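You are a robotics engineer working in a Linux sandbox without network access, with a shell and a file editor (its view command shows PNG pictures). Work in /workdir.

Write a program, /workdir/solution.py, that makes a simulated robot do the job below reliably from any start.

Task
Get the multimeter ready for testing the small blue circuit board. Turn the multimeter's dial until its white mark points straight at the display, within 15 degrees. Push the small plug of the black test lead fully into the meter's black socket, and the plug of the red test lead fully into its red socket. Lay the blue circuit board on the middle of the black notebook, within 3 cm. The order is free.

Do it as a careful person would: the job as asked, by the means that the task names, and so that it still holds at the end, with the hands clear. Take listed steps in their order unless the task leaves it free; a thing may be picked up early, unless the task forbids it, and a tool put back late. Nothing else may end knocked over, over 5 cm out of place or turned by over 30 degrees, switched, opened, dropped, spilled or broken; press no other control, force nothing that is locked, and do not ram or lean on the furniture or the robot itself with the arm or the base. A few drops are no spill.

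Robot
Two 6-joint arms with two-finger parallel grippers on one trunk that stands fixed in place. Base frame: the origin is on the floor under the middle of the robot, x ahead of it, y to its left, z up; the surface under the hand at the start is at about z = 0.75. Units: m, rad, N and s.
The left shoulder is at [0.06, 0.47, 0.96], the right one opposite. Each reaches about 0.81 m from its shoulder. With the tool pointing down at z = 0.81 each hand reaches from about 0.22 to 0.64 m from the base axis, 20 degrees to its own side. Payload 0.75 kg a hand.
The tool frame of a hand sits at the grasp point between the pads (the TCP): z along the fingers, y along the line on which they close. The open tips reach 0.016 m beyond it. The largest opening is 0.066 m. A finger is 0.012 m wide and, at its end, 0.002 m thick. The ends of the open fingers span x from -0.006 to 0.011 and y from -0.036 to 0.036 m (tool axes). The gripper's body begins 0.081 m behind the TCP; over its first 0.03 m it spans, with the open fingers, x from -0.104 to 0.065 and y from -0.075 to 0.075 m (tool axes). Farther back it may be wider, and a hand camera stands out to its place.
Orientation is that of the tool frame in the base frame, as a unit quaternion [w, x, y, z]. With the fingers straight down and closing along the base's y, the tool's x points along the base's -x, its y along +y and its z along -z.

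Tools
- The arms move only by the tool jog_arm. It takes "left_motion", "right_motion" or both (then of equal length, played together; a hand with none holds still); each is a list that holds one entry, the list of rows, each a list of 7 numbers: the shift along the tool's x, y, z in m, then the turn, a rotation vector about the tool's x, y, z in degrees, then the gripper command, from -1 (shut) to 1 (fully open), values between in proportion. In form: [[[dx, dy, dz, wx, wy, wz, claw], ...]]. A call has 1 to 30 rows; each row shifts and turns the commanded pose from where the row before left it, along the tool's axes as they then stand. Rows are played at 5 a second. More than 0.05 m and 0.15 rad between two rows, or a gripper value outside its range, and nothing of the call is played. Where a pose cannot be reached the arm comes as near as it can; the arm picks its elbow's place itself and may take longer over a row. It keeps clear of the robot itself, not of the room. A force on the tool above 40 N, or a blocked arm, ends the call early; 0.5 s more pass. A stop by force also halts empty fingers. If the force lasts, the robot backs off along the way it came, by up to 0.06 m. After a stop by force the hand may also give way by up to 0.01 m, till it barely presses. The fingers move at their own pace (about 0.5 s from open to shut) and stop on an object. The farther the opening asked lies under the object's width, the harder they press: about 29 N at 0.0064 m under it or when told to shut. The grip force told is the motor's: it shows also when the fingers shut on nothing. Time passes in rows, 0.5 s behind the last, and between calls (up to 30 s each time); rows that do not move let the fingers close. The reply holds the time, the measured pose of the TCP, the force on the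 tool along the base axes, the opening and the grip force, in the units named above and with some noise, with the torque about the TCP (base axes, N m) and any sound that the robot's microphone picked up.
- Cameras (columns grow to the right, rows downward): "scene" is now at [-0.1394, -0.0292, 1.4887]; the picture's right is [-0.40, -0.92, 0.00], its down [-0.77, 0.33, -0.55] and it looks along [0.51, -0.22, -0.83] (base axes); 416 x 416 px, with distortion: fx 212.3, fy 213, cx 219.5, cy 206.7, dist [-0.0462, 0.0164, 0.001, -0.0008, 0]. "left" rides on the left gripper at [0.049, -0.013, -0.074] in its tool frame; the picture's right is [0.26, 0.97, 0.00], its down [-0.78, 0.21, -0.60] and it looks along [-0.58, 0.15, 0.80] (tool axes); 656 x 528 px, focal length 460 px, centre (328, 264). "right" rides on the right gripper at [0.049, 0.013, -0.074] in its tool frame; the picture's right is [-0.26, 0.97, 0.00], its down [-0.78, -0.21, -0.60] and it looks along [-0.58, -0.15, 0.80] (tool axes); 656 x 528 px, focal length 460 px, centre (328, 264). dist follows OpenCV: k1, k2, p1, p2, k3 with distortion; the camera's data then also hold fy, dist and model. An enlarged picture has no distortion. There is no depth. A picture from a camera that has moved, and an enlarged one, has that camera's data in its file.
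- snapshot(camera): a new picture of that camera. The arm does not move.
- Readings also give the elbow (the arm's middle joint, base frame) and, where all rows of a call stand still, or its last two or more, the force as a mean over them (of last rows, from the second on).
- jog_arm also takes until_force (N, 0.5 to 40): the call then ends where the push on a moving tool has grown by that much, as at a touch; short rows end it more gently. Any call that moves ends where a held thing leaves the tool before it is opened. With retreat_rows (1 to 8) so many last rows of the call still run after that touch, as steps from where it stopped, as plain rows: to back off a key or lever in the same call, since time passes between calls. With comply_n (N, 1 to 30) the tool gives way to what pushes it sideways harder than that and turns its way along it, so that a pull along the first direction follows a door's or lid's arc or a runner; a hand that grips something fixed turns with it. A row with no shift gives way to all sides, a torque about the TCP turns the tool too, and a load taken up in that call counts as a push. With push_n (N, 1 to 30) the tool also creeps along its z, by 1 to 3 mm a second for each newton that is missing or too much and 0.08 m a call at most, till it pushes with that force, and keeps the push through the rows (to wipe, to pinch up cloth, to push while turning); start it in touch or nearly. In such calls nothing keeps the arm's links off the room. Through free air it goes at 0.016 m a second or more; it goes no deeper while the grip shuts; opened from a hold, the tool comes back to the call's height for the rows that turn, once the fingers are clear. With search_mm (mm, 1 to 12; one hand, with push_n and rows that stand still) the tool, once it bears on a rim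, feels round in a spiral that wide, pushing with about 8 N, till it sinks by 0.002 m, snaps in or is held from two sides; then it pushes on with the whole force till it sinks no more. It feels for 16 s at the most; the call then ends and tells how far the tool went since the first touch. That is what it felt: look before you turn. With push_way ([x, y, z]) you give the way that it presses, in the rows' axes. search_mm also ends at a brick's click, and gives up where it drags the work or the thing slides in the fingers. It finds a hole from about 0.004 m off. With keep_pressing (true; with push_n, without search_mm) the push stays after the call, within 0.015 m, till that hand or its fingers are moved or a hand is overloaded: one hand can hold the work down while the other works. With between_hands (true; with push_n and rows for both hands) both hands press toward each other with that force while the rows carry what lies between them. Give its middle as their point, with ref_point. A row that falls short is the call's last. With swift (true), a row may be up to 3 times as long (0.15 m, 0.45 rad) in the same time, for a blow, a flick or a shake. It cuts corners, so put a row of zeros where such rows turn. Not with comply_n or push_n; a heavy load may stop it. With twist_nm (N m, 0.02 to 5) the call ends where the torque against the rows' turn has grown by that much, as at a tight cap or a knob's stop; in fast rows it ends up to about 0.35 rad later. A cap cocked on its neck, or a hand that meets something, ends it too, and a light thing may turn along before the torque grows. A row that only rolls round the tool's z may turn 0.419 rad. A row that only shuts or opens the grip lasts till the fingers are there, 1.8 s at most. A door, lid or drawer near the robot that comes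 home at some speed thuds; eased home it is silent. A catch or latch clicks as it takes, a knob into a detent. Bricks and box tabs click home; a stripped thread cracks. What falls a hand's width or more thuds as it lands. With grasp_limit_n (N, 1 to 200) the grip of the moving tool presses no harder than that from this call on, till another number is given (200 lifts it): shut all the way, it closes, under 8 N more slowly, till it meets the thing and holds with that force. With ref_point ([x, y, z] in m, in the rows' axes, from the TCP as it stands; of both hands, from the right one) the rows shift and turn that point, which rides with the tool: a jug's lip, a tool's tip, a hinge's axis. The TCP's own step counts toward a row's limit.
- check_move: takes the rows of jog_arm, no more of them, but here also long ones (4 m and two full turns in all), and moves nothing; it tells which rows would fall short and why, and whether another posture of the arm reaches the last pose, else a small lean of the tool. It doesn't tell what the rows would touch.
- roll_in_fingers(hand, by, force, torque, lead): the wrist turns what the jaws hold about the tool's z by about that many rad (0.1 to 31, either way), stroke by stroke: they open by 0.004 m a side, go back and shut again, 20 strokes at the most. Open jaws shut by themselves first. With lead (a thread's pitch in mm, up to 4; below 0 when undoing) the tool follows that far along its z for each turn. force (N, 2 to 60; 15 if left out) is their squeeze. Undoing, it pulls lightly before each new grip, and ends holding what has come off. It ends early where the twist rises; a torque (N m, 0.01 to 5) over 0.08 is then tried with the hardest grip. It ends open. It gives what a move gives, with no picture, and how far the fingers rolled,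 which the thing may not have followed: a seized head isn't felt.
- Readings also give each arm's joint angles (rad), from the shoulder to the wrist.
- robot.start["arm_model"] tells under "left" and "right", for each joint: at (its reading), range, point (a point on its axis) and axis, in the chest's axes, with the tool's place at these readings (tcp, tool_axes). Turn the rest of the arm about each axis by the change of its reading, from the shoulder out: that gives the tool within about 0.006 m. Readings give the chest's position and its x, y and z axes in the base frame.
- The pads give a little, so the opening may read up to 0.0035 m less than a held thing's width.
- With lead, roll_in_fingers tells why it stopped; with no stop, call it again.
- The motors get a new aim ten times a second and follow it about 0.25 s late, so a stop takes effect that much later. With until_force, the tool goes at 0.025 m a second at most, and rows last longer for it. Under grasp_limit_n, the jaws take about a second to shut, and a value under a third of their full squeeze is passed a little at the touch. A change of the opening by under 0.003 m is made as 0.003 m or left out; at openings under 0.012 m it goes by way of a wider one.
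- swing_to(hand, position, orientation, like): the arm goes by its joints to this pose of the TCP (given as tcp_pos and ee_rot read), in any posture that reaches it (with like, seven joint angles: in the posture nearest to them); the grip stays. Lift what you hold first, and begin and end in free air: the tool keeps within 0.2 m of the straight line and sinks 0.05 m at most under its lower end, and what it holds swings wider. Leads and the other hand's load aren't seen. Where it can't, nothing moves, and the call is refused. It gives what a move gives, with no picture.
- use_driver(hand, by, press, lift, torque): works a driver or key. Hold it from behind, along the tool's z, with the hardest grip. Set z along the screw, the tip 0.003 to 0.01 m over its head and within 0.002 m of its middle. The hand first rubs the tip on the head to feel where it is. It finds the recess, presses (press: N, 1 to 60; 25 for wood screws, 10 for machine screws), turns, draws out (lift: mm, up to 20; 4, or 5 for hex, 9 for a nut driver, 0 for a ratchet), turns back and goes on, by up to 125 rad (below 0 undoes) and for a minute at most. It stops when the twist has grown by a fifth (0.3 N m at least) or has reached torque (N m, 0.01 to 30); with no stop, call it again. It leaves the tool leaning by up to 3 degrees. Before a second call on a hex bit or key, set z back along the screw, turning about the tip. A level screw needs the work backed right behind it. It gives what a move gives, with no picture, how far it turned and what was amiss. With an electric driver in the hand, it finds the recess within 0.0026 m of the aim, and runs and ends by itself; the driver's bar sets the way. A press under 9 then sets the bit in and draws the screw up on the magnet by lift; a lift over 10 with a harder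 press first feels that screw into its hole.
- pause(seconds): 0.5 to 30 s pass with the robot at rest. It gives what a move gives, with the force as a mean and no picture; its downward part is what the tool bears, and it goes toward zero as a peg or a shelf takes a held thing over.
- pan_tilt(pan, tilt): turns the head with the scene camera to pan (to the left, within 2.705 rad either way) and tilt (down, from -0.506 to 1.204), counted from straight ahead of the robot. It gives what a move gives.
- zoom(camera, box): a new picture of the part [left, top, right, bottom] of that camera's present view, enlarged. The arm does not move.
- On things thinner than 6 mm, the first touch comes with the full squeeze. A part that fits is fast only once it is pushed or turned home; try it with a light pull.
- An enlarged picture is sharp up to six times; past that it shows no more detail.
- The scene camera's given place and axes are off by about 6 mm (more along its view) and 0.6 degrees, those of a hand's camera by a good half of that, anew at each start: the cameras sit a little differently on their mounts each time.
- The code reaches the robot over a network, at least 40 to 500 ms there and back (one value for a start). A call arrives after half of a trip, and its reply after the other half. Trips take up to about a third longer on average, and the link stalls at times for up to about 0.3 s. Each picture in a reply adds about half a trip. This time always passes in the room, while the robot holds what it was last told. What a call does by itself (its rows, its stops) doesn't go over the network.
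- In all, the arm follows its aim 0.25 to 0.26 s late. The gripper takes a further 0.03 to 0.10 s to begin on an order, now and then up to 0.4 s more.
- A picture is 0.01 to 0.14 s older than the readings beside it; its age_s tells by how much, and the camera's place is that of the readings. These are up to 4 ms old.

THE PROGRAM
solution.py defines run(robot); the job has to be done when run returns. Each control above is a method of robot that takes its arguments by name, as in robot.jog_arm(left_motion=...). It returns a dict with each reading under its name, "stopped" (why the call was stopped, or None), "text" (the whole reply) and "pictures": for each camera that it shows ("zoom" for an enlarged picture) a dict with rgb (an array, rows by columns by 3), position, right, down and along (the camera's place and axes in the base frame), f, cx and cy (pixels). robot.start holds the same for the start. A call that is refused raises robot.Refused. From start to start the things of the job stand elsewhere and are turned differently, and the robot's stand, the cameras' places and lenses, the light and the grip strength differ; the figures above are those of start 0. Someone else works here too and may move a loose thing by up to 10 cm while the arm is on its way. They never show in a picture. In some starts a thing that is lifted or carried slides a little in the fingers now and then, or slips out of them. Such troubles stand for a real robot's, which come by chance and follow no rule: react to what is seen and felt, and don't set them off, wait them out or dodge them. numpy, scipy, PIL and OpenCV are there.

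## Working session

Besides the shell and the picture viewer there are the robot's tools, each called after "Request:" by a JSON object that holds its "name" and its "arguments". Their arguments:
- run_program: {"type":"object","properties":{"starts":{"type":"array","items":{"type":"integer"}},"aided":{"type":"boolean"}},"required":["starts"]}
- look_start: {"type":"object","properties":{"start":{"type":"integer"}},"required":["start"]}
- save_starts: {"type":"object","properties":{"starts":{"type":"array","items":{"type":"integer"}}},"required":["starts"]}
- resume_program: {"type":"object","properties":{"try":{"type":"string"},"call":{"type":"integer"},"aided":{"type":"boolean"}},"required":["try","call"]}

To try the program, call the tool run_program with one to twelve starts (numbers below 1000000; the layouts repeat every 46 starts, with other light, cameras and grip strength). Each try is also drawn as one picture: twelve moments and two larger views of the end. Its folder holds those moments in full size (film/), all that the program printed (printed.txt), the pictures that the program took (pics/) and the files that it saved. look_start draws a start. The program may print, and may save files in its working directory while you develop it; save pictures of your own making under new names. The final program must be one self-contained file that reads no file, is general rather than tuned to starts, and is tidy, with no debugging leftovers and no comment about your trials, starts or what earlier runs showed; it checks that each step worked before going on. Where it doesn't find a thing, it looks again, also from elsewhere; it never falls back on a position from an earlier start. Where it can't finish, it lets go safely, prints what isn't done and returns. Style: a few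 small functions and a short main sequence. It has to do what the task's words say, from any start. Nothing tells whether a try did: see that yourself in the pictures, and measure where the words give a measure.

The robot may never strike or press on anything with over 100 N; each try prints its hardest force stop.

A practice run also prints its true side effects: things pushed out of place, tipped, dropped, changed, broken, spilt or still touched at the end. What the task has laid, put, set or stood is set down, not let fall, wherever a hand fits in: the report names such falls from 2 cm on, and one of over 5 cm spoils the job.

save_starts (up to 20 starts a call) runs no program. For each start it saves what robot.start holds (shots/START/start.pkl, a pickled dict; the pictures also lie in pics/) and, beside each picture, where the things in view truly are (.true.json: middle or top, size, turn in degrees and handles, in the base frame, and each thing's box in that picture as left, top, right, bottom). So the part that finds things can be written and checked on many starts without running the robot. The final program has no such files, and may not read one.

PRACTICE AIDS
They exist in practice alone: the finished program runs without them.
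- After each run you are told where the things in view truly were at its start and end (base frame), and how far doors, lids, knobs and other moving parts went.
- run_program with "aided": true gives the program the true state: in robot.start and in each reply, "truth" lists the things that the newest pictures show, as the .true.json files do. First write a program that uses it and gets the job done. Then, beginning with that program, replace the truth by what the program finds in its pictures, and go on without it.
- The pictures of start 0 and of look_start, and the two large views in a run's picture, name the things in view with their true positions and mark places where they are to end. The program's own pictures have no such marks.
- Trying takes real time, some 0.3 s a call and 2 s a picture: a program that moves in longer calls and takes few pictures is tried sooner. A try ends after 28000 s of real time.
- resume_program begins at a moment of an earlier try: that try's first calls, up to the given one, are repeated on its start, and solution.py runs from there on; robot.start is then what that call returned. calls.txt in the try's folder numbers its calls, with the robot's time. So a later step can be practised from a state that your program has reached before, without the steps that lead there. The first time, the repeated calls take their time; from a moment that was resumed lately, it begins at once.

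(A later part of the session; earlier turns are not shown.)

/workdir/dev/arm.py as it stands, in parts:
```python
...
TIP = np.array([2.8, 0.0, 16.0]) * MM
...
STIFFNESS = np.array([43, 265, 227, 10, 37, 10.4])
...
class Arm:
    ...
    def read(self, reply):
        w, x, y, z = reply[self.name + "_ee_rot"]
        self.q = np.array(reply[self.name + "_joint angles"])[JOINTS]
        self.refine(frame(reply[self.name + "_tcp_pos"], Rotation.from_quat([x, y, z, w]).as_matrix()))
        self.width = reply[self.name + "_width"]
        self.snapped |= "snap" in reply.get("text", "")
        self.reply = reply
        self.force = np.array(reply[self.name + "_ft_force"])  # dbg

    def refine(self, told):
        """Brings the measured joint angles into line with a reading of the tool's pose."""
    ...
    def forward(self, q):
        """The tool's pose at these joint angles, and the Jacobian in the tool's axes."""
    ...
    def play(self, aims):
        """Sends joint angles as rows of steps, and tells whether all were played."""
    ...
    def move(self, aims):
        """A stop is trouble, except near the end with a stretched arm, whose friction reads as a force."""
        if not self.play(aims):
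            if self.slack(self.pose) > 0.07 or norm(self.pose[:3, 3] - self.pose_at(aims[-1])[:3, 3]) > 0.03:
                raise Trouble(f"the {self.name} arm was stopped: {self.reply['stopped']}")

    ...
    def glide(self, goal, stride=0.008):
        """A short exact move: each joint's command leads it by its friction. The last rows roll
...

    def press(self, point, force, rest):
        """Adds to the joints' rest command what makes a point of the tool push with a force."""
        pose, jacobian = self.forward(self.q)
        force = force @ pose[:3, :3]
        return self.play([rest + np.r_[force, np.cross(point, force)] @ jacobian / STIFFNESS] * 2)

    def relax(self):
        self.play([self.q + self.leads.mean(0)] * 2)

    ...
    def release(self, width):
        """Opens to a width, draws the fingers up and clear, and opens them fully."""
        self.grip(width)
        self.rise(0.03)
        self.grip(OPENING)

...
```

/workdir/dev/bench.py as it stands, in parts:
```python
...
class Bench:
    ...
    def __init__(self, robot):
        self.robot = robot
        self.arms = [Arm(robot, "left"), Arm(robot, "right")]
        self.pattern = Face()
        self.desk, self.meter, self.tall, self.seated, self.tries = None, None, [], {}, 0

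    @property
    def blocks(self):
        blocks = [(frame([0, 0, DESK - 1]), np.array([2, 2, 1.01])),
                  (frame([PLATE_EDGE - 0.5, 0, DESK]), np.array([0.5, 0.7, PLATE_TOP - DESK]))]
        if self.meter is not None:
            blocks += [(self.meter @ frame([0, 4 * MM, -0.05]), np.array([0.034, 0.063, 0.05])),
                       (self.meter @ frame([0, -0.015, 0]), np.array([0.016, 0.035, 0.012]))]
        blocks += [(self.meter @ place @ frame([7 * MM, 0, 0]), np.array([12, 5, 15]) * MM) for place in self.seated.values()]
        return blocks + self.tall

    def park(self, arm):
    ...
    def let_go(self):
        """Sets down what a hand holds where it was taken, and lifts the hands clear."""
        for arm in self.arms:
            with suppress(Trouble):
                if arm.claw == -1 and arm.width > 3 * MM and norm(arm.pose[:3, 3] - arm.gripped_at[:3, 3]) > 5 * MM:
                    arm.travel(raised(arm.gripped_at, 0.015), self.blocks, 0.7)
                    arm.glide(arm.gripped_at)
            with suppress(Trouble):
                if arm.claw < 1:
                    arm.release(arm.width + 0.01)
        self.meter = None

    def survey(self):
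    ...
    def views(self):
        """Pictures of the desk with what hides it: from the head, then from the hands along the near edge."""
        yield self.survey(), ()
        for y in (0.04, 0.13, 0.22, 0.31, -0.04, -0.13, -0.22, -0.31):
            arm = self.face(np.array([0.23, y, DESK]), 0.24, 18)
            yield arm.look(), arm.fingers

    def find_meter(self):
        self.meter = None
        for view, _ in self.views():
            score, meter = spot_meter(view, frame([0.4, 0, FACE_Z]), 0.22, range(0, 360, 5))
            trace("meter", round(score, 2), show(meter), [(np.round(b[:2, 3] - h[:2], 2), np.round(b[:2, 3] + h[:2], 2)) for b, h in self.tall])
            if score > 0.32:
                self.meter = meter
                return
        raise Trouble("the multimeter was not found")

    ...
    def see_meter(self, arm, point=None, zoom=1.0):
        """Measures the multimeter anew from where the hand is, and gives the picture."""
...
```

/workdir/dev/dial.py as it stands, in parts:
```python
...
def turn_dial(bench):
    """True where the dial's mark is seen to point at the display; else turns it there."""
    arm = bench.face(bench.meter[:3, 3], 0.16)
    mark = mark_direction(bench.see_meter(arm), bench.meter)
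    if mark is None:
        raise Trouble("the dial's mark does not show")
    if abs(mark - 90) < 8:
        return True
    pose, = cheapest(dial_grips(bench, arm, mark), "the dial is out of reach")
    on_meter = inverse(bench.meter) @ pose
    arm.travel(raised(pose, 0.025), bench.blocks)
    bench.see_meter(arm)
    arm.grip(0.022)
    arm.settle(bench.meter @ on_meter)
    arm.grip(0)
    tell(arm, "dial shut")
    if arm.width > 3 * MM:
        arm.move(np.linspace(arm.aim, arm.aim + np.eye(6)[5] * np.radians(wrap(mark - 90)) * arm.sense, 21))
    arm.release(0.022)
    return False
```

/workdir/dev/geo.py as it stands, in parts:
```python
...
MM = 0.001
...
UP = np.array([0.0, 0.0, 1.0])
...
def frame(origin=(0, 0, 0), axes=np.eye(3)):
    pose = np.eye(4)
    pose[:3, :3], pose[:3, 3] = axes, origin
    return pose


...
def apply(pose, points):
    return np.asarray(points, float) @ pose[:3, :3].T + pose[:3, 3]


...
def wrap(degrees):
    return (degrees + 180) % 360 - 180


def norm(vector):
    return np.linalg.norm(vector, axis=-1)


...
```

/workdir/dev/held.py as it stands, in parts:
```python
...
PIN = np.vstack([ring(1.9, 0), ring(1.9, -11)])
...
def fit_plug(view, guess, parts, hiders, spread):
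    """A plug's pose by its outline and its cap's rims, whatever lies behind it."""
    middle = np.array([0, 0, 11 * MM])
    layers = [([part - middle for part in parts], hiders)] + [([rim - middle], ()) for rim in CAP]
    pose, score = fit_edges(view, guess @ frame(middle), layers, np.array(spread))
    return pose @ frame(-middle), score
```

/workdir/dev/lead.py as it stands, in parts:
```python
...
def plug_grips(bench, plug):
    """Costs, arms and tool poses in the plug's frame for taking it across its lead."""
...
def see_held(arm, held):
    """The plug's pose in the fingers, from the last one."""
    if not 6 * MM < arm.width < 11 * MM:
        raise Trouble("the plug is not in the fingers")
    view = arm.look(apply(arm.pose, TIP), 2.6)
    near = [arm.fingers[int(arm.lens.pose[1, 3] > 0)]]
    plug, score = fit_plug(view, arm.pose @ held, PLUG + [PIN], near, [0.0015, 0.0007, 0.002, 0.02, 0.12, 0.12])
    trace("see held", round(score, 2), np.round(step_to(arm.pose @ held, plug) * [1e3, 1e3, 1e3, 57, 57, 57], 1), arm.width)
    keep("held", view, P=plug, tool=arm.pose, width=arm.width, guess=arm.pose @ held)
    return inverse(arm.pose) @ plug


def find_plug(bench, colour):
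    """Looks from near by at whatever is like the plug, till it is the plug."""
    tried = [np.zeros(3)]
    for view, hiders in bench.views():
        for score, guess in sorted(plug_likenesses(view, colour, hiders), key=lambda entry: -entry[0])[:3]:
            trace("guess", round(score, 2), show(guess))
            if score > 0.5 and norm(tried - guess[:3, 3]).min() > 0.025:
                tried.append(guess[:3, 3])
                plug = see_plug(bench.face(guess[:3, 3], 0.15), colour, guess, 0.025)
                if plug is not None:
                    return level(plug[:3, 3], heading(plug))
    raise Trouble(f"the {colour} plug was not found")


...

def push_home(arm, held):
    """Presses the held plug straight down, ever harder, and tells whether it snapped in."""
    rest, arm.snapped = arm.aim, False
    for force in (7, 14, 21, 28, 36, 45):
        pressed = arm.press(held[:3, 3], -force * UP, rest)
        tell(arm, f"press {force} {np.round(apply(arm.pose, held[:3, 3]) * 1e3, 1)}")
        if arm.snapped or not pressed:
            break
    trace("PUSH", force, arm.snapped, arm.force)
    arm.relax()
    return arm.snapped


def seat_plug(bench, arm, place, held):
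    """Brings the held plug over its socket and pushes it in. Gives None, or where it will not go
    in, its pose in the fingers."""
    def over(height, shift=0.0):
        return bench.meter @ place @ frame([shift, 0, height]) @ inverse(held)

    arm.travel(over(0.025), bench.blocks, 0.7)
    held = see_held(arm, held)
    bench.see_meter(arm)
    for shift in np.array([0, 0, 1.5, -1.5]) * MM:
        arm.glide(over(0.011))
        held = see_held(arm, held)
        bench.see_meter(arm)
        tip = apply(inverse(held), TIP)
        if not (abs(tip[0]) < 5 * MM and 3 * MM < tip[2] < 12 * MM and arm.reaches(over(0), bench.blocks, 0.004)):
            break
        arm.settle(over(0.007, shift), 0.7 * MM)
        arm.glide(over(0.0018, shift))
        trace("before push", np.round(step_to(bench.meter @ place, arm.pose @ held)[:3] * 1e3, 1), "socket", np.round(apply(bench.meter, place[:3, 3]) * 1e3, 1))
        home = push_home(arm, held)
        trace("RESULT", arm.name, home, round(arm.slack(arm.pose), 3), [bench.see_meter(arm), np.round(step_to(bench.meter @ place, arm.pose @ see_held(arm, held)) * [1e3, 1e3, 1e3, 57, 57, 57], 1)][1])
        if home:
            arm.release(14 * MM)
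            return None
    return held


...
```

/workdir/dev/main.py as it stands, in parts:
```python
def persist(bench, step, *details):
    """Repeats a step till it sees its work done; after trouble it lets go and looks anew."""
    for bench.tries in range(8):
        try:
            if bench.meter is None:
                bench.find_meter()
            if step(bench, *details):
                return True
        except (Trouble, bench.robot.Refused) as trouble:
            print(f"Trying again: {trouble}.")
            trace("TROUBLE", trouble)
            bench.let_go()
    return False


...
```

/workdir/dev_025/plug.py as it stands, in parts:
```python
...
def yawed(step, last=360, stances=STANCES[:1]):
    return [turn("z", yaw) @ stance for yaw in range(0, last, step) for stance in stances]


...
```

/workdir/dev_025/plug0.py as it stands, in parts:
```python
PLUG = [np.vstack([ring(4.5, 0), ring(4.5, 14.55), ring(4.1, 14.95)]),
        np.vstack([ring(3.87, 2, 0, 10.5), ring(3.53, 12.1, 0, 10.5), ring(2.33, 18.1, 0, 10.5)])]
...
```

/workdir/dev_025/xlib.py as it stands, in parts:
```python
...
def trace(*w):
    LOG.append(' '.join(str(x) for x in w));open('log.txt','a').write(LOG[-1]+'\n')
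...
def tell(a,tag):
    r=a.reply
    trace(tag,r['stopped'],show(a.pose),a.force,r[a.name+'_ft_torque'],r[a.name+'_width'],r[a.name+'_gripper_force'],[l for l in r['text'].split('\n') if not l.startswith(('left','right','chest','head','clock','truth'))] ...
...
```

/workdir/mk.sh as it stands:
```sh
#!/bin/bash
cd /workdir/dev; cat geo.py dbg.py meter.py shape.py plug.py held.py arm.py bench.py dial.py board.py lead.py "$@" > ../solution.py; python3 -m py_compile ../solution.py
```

View /workdir/pics/m.png

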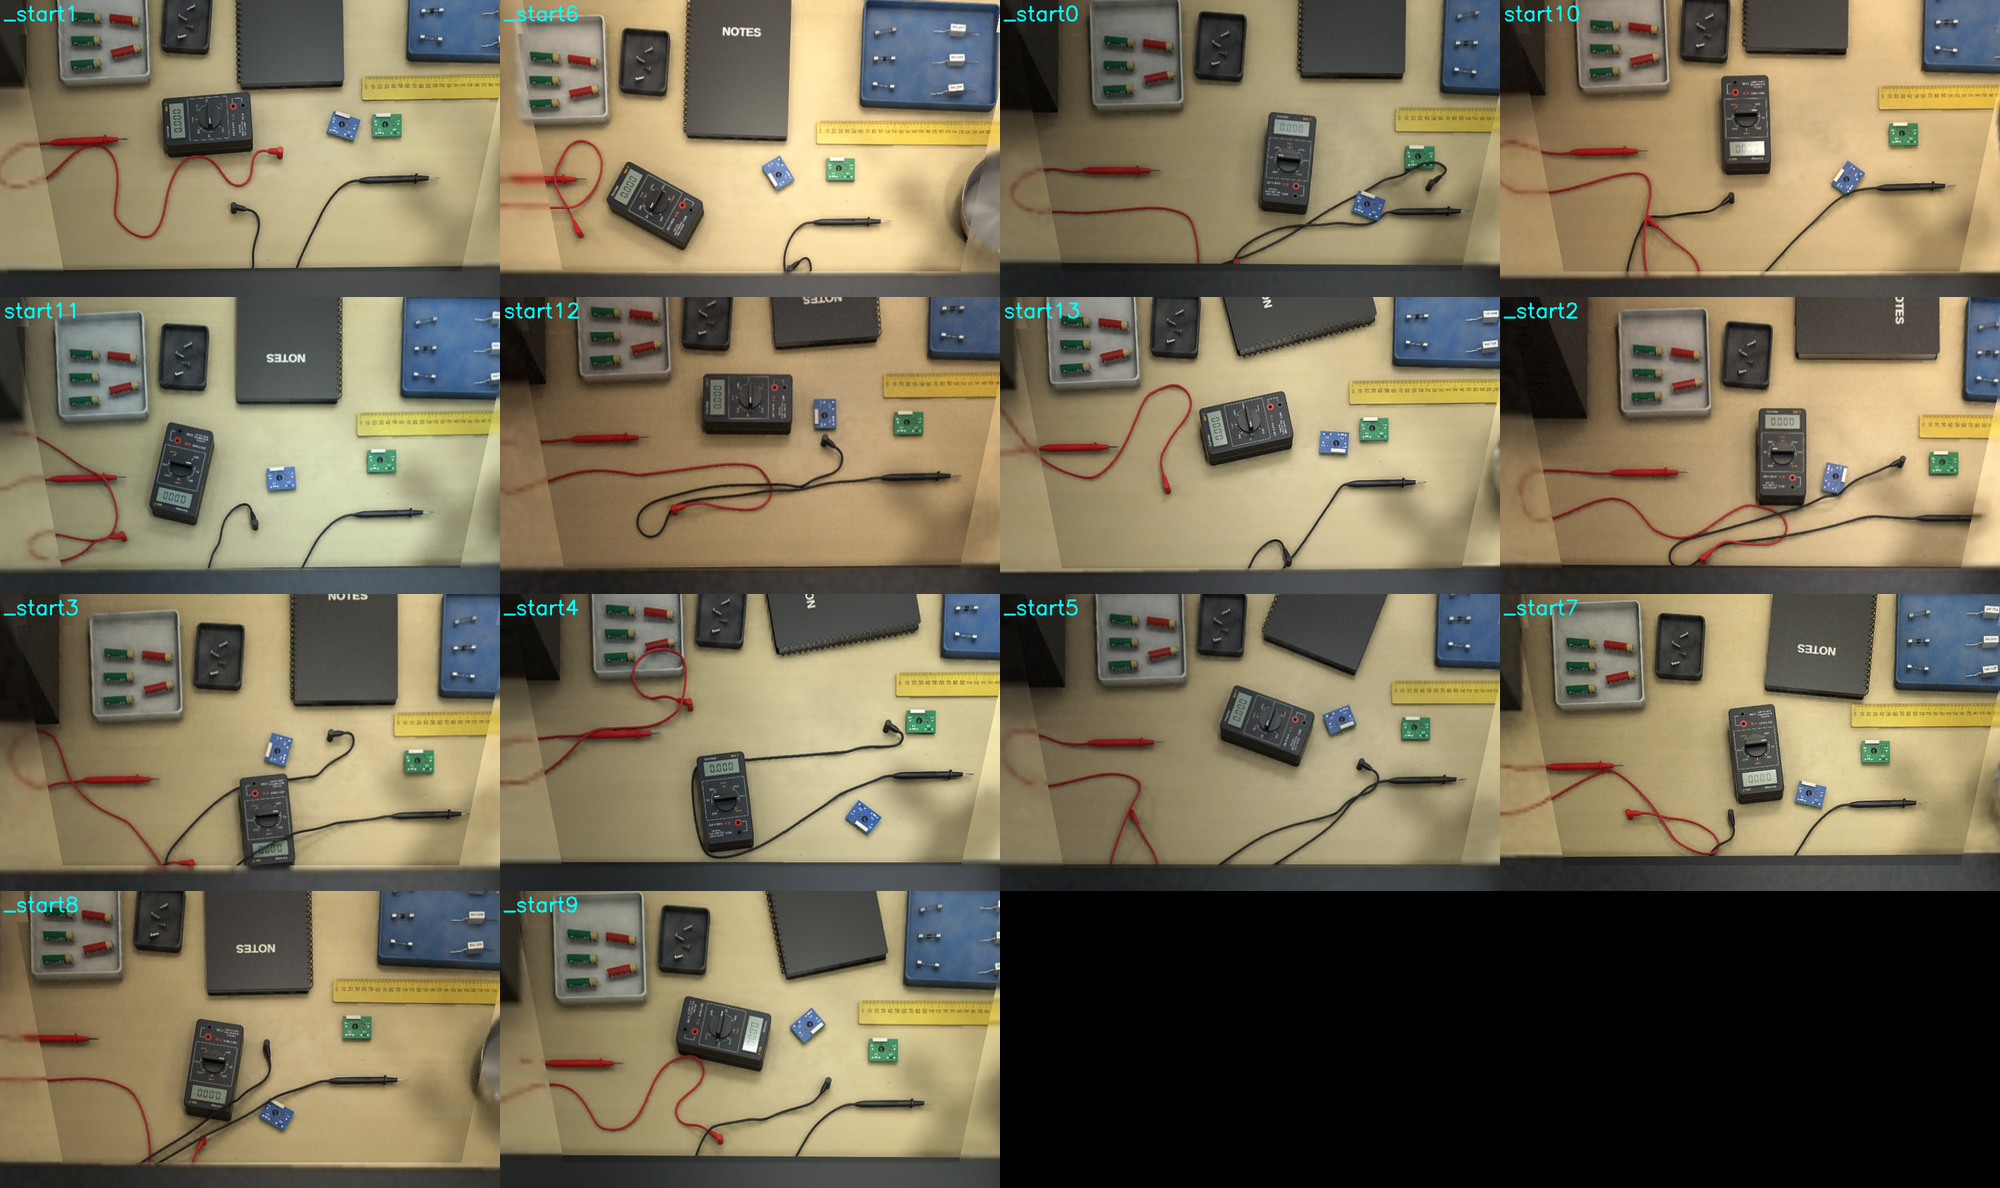

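```bash
cd /workdir && for s in 3 6; do grep -v -E "^keep|glide|^sight|^press|offsets" runs/026_start$s/log.txt | tail -22 | cut -c1-170; done; cat a30.py | head -30
```

```text
see held 1.58 [ 0.1 -0.  -0.2  0.1  0.2 -0.2] 0.0076
see held 1.63 [-0.1 -0.1  0.1 -0.3 -0.   0.1] 0.0076
before push [-0.2  1.   3.4] socket [301.2 -65.3 776.4]
PUSH 14 True [ 5.2  6.2 15.3]
see held 1.3 [-2.5  0.5  2.3  0.9  2.3 -0.9] 0.0076
RESULT right True 0.098 [-2.   0.3  1.2  0.2  3.5 -1.1]
  travel right 0.84 [292.9 -48.6 851.4] yaw -117.4 z [-0.04  -0.077 -0.996]
SEATED black 1.61 [-0.8 -0.5  0.7 -1.6  2.1  0.6]
  travel right 0.81 [ 250. -320. 1000.] yaw -135.0 z [ 0.  0. -1.]
guess 0.62 [340.  164.3 750. ] yaw -100.0 z [0. 0. 1.]
  travel left 0.81 [283.1  11.  863.6] yaw 114.4 z [-0.036  0.079 -0.996]
  travel left 0.81 [205.4  -3.  899.5] yaw -137.4 z [ 0.174 -0.385 -0.906]
  travel left 0.81 [304.2   2.6 863.6] yaw 6.1 z [ 0.174 -0.385 -0.906]
  travel left 0.81 [249.9 -43.5 860.4] yaw -135.7 z [-0.036  0.079 -0.996]
mount left [ 0.9 -0.7  0.6] [0.84 0.84 0.84 0.84 0.84]
  travel left 0.81 [319.1 146.  854.1] yaw -170.8 z [-0.231  0.252 -0.94 ]
see plug red 0.69 0.41 [348.4 169.2 747.4] yaw -84.9 z [-0.146 -0.222  0.964]
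guess 0.56 [338.7 225.9 750. ] yaw 100.0 z [0. 0. 1.]
  travel left 0.81 [279.  217.6 839.3] yaw -112.9 z [ 0.318 -0.278 -0.906]
see plug red 0.59 0.37 [342.1 226.7 750.6] yaw 87.6 z [-0.051 -0.008  0.999]
guess 0.54 [517.9 138.9 750. ] yaw 80.0 z [0. 0. 1.]
TROUBLE a place is out of both cameras' reach
see plug red 0.84 0.8 [271.5 247.6 751.4] yaw 26.8 z [0.088 0.008 0.996]
PLAN red 0.21 left flip 180 tilt 12 swing 15
  travel left 0.81 [272.  247.9 804.7] yaw 26.8 z [-0.186 -0.094 -0.978]
see plug red 0.84 0.86 [272.5 247.9 751.3] yaw 26.5 z [0.065 0.008 0.998]
see plug red 0.85 0.88 [272.1 247.7 751.2] yaw 26.3 z [0.076 0.012 0.997]
plug shut None [273.4 248.1 774.8] yaw 26.2 z [-0.182 -0.095 -0.979] [-2.7  4.3  6.8] [-0.18, -0.27, 0.15] 0.0077 33.3 []
see held 1.73 [1.5 0.6 0.3 0.3 0.2 0.5] 0.0077
  travel left 0.84 [301.9  91.  825.1] yaw 76.5 z [-0.012 -0.12  -0.993]
see held 1.51 [ 0.1 -0.1 -0.2 -0.4 -0.8 -0.3] 0.0077
see held 1.32 [-0.1  0.   0.   0.2  0.5 -0.2] 0.0077
before push [0.1 0.3 1.2] socket [301.7  94.3 776.6]
PUSH 28 True [ 11.4 -18.5  25. ]
see held 1.44 [-0.5 -0.2  1.4 -1.4  1.9  0.1] 0.0077
RESULT left True 0.162 [ 0.1  0.   0.4 -1.9  1.5 -0.7]
  travel left 0.81 [315.2 107.8 849.4] yaw 123.5 z [-0.189  0.285 -0.94 ]
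SEATED red 1.6 [ 0.1  0.   1.   0.1  0.3 -0.7]
  travel left 0.81 [ 250.  320. 1000.] yaw 135.0 z [ 0. -0. -1.]
guess 0.55 [456.3 316.7 750. ] yaw -80.0 z [0. 0. 1.]
  travel left 0.95 [452.9 249.  886.2] yaw -91.2 z [-0.081  0.031 -0.996]
see plug black 0.66 0.45 [457.7 310.2 751.1] yaw -79.1 z [0.094 0.122 0.988]
guess 0.55 [490.6 315.7 750. ] yaw -80.0 z [0. 0. 1.]
TROUBLE a place is out of both cameras' reach
exec(open('a25.py').read().split("if __name__")[0]);exec(open('dev/lead.py').read())
trace=lambda *a:None
for run in sorted(glob.glob('runs/016_*')+glob.glob('runs/019_*'),key=lambda r:int(r.split('start')[1])):
    V=views(run);v=mosaic(V);T=things(V);b=Bench(Fake(int(run.split('start')[1])))
    m=T['multimeter'][0];b.meter=level([*m['centre'][:2],FACE_Z],m['yaw'])@frame([0,-0.004,0]);b.tall=tall_things(v)
    P={}
    for p in T['test lead plug']:
        x,y=np.int32(v.project([*p['centre'][:2],DESK+0.008]));r=shade_of(v.rgb,'red')[y-15:y+15,x-15:x+15].mean()
        P[r+1e-6*len(P)]=level([*p['centre'][:2],DESK],p['yaw']+180)@frame([-0.006,0,0])
    k=sorted(P);P={'black':P[k[0]],'red':P[k[1]]}
    for colour in sorted(SOCKETS,key=lambda c:-norm(apply(b.meter,SOCKETS[c])[:2])):
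        t=time.time();G=list(plug_grips(b,P[colour]))
        L=[(c+c2,arm,grip,place,d) for c,arm,grip in G for c2,place,d in socket_places(b,arm,colour,P[colour],grip)]
        if not L: print(run,colour,len(G),'NONE',[(g[1].name) for g in G]);continue
        c,arm,grip,place,d=min(L,key=lambda e:e[0]);b.seated[colour]=place
        print(run[9:],colour,len(G),len(L),round(c,2),arm.name,'flip',round(heading(grip)+180),'tilt',round(np.degrees(np.arcsin(-grip[2,0]*-1))),'swing',round(wrap(heading(place)-AWAY[colour])),'twist',round(d),'slack',round(arm.slack(P[colour]@grip),3),round(arm.slack(b.meter@place@grip),3),round(time.time()-t,1))
```

```bash
cd /workdir && cp -r dev dev_026 && python3 - <<'E'
import re
def sub(f,a,b,n=1):
    s=open('dev/'+f).read();assert s.count(a)>=1,(f,a);open('dev/'+f,'w').write(s.replace(a,b) if n==0 else s.replace(a,b,n))
sub('arm.py','''    def press(self, point, force, rest):
        """Adds to the joints' rest command what makes a point of the tool push with a force."""
        pose, jacobian = self.forward(self.q)
        force = force @ pose[:3, :3]
        return self.play([rest + np.r_[force, np.cross(point, force)] @ jacobian / STIFFNESS] * 2)
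''','''    def press(self, point, newtons, aims):
        """Plays joint angles with so much added that a point of the tool pushes down with a force."""
        pose, jacobian = self.forward(self.q)
        force = -newtons * pose[2, :3]
        return self.play(aims + np.r_[force, np.cross(point, force)] @ jacobian / STIFFNESS)
''')
sub('arm.py','''        self.reply = reply
''','''        self.reply = reply
        trace("HEARD", [l for l in reply.get("text", "").split("\\n") if "heard" in l]) if "heard" in reply.get("text", "") else 0
''')
sub('dial.py','''        arm.move(np.linspace(arm.aim, arm.aim + np.eye(6)[5] * np.radians(wrap(mark - 90)) * arm.sense, 21))
''','''        roll = np.eye(6)[5] * np.radians(wrap(mark - 90)) * arm.sense
        arm.press(TIP, 12, arm.aim + np.outer(np.linspace(-0.15, 1.1, 26).clip(0, 1), roll))
        tell(arm, "dial turned")
        arm.relax()
''')
sub('bench.py','''        self.desk, self.meter, self.tall, self.seated, self.tries = None, None, [], {}, 0
''','''        self.desk, self.meter, self.tall, self.seated, self.tries = None, None, [], {}, 0
        self.in_doubt = True
''')
sub('bench.py','''        blocks += [(self.meter @ place @ frame([7 * MM, 0, 0]), np.array([12, 5, 15]) * MM) for place in self.seated.values()]
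''','''            blocks += [(self.meter @ place @ frame([7 * MM, 0, 0]), np.array([12, 5, 15]) * MM)
                       for place in self.seated.values()]
''')
sub('bench.py','''                    arm.release(arm.width + 0.01)
        self.meter = None
''','''                    arm.release(arm.width + 0.01)
        self.in_doubt = True
''')
sub('bench.py','''        self.meter = None
        for view, _ in self.views():''','''        for view, _ in self.views():''')
sub('bench.py','''                self.meter = meter
                return''','''                self.meter, self.in_doubt = meter, False
                return''')
sub('main.py','if bench.meter is None:','if bench.in_doubt:')
sub('lead.py','''    rest, arm.snapped = arm.aim, False
    for force in (7, 14, 21, 28, 36, 45):
        pressed = arm.press(held[:3, 3], -force * UP, rest)
        tell(arm, f"press {force} {np.round(apply(arm.pose, held[:3, 3]) * 1e3, 1)}")
        if arm.snapped or not pressed:
            break
''','''    rest = np.array([arm.aim] * 2)
    for force in range(6, most + 1, 5):
        pressed = arm.snapped or arm.press(held[:3, 3], force, rest)
        tell(arm, f"press {force} {np.round(apply(arm.pose, held[:3, 3]) * 1e3, 1)}")
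        if arm.snapped or not pressed or apply(arm.pose, held[:3, 3])[2] < floor:
            break
''')
sub('lead.py','def push_home(arm, held):','def push_home(arm, held, most, floor):')
sub('lead.py','''    for shift in np.array([0, 0, 1.5, -1.5]) * MM:
        arm.glide(over(0.011))
        held = see_held(arm, held)
        bench.see_meter(arm)
''','''    arm.snapped = False
    for shift, most in [(0, 31), (0, 36), (1.5 * MM, 31), (-1.5 * MM, 31), (0, 46)]:
        arm.glide(over(0.011))
        held = see_held(arm, held)
        bench.see_meter(arm)
''')
sub('lead.py','home = push_home(arm, held)','home = push_home(arm, held, most, (bench.meter @ place)[2, 3] - 3.5 * MM)')
sub('lead.py','''    plug, score = fit_plug(view, arm.pose @ held, PLUG + [PIN], near, [0.0015, 0.0007, 0.002, 0.02, 0.12, 0.12])
''','''    fits = []
    for slid in (0, 4 * MM, -4 * MM, 8 * MM):
        guess = arm.pose @ held @ frame(slid * UP)
        fits.append(fit_plug(view, guess, PLUG + [PIN], near, [0.0015, 0.0007, 0.002, 0.02, 0.12, 0.12]))
        if fits[-1][1] > 1.1:
            break
    plug, score = max(fits, key=lambda fit: fit[1])
''')
sub('lead.py','''            if score > 0.5 and norm(tried - guess[:3, 3]).min() > 0.025:
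                tried.append(guess[:3, 3])
''','''            if score > 0.62 - 0.06 * bench.tries and norm(tried - guess[:3, 3]).min() > 0.025:
                if not any(any(plug_grips(bench, guess @ turned)) for turned in yawed(60, 180)):
                    continue
                tried.append(guess[:3, 3])
''')
E
./mk.sh xlib.py main.py
```

```text
(no output)
```

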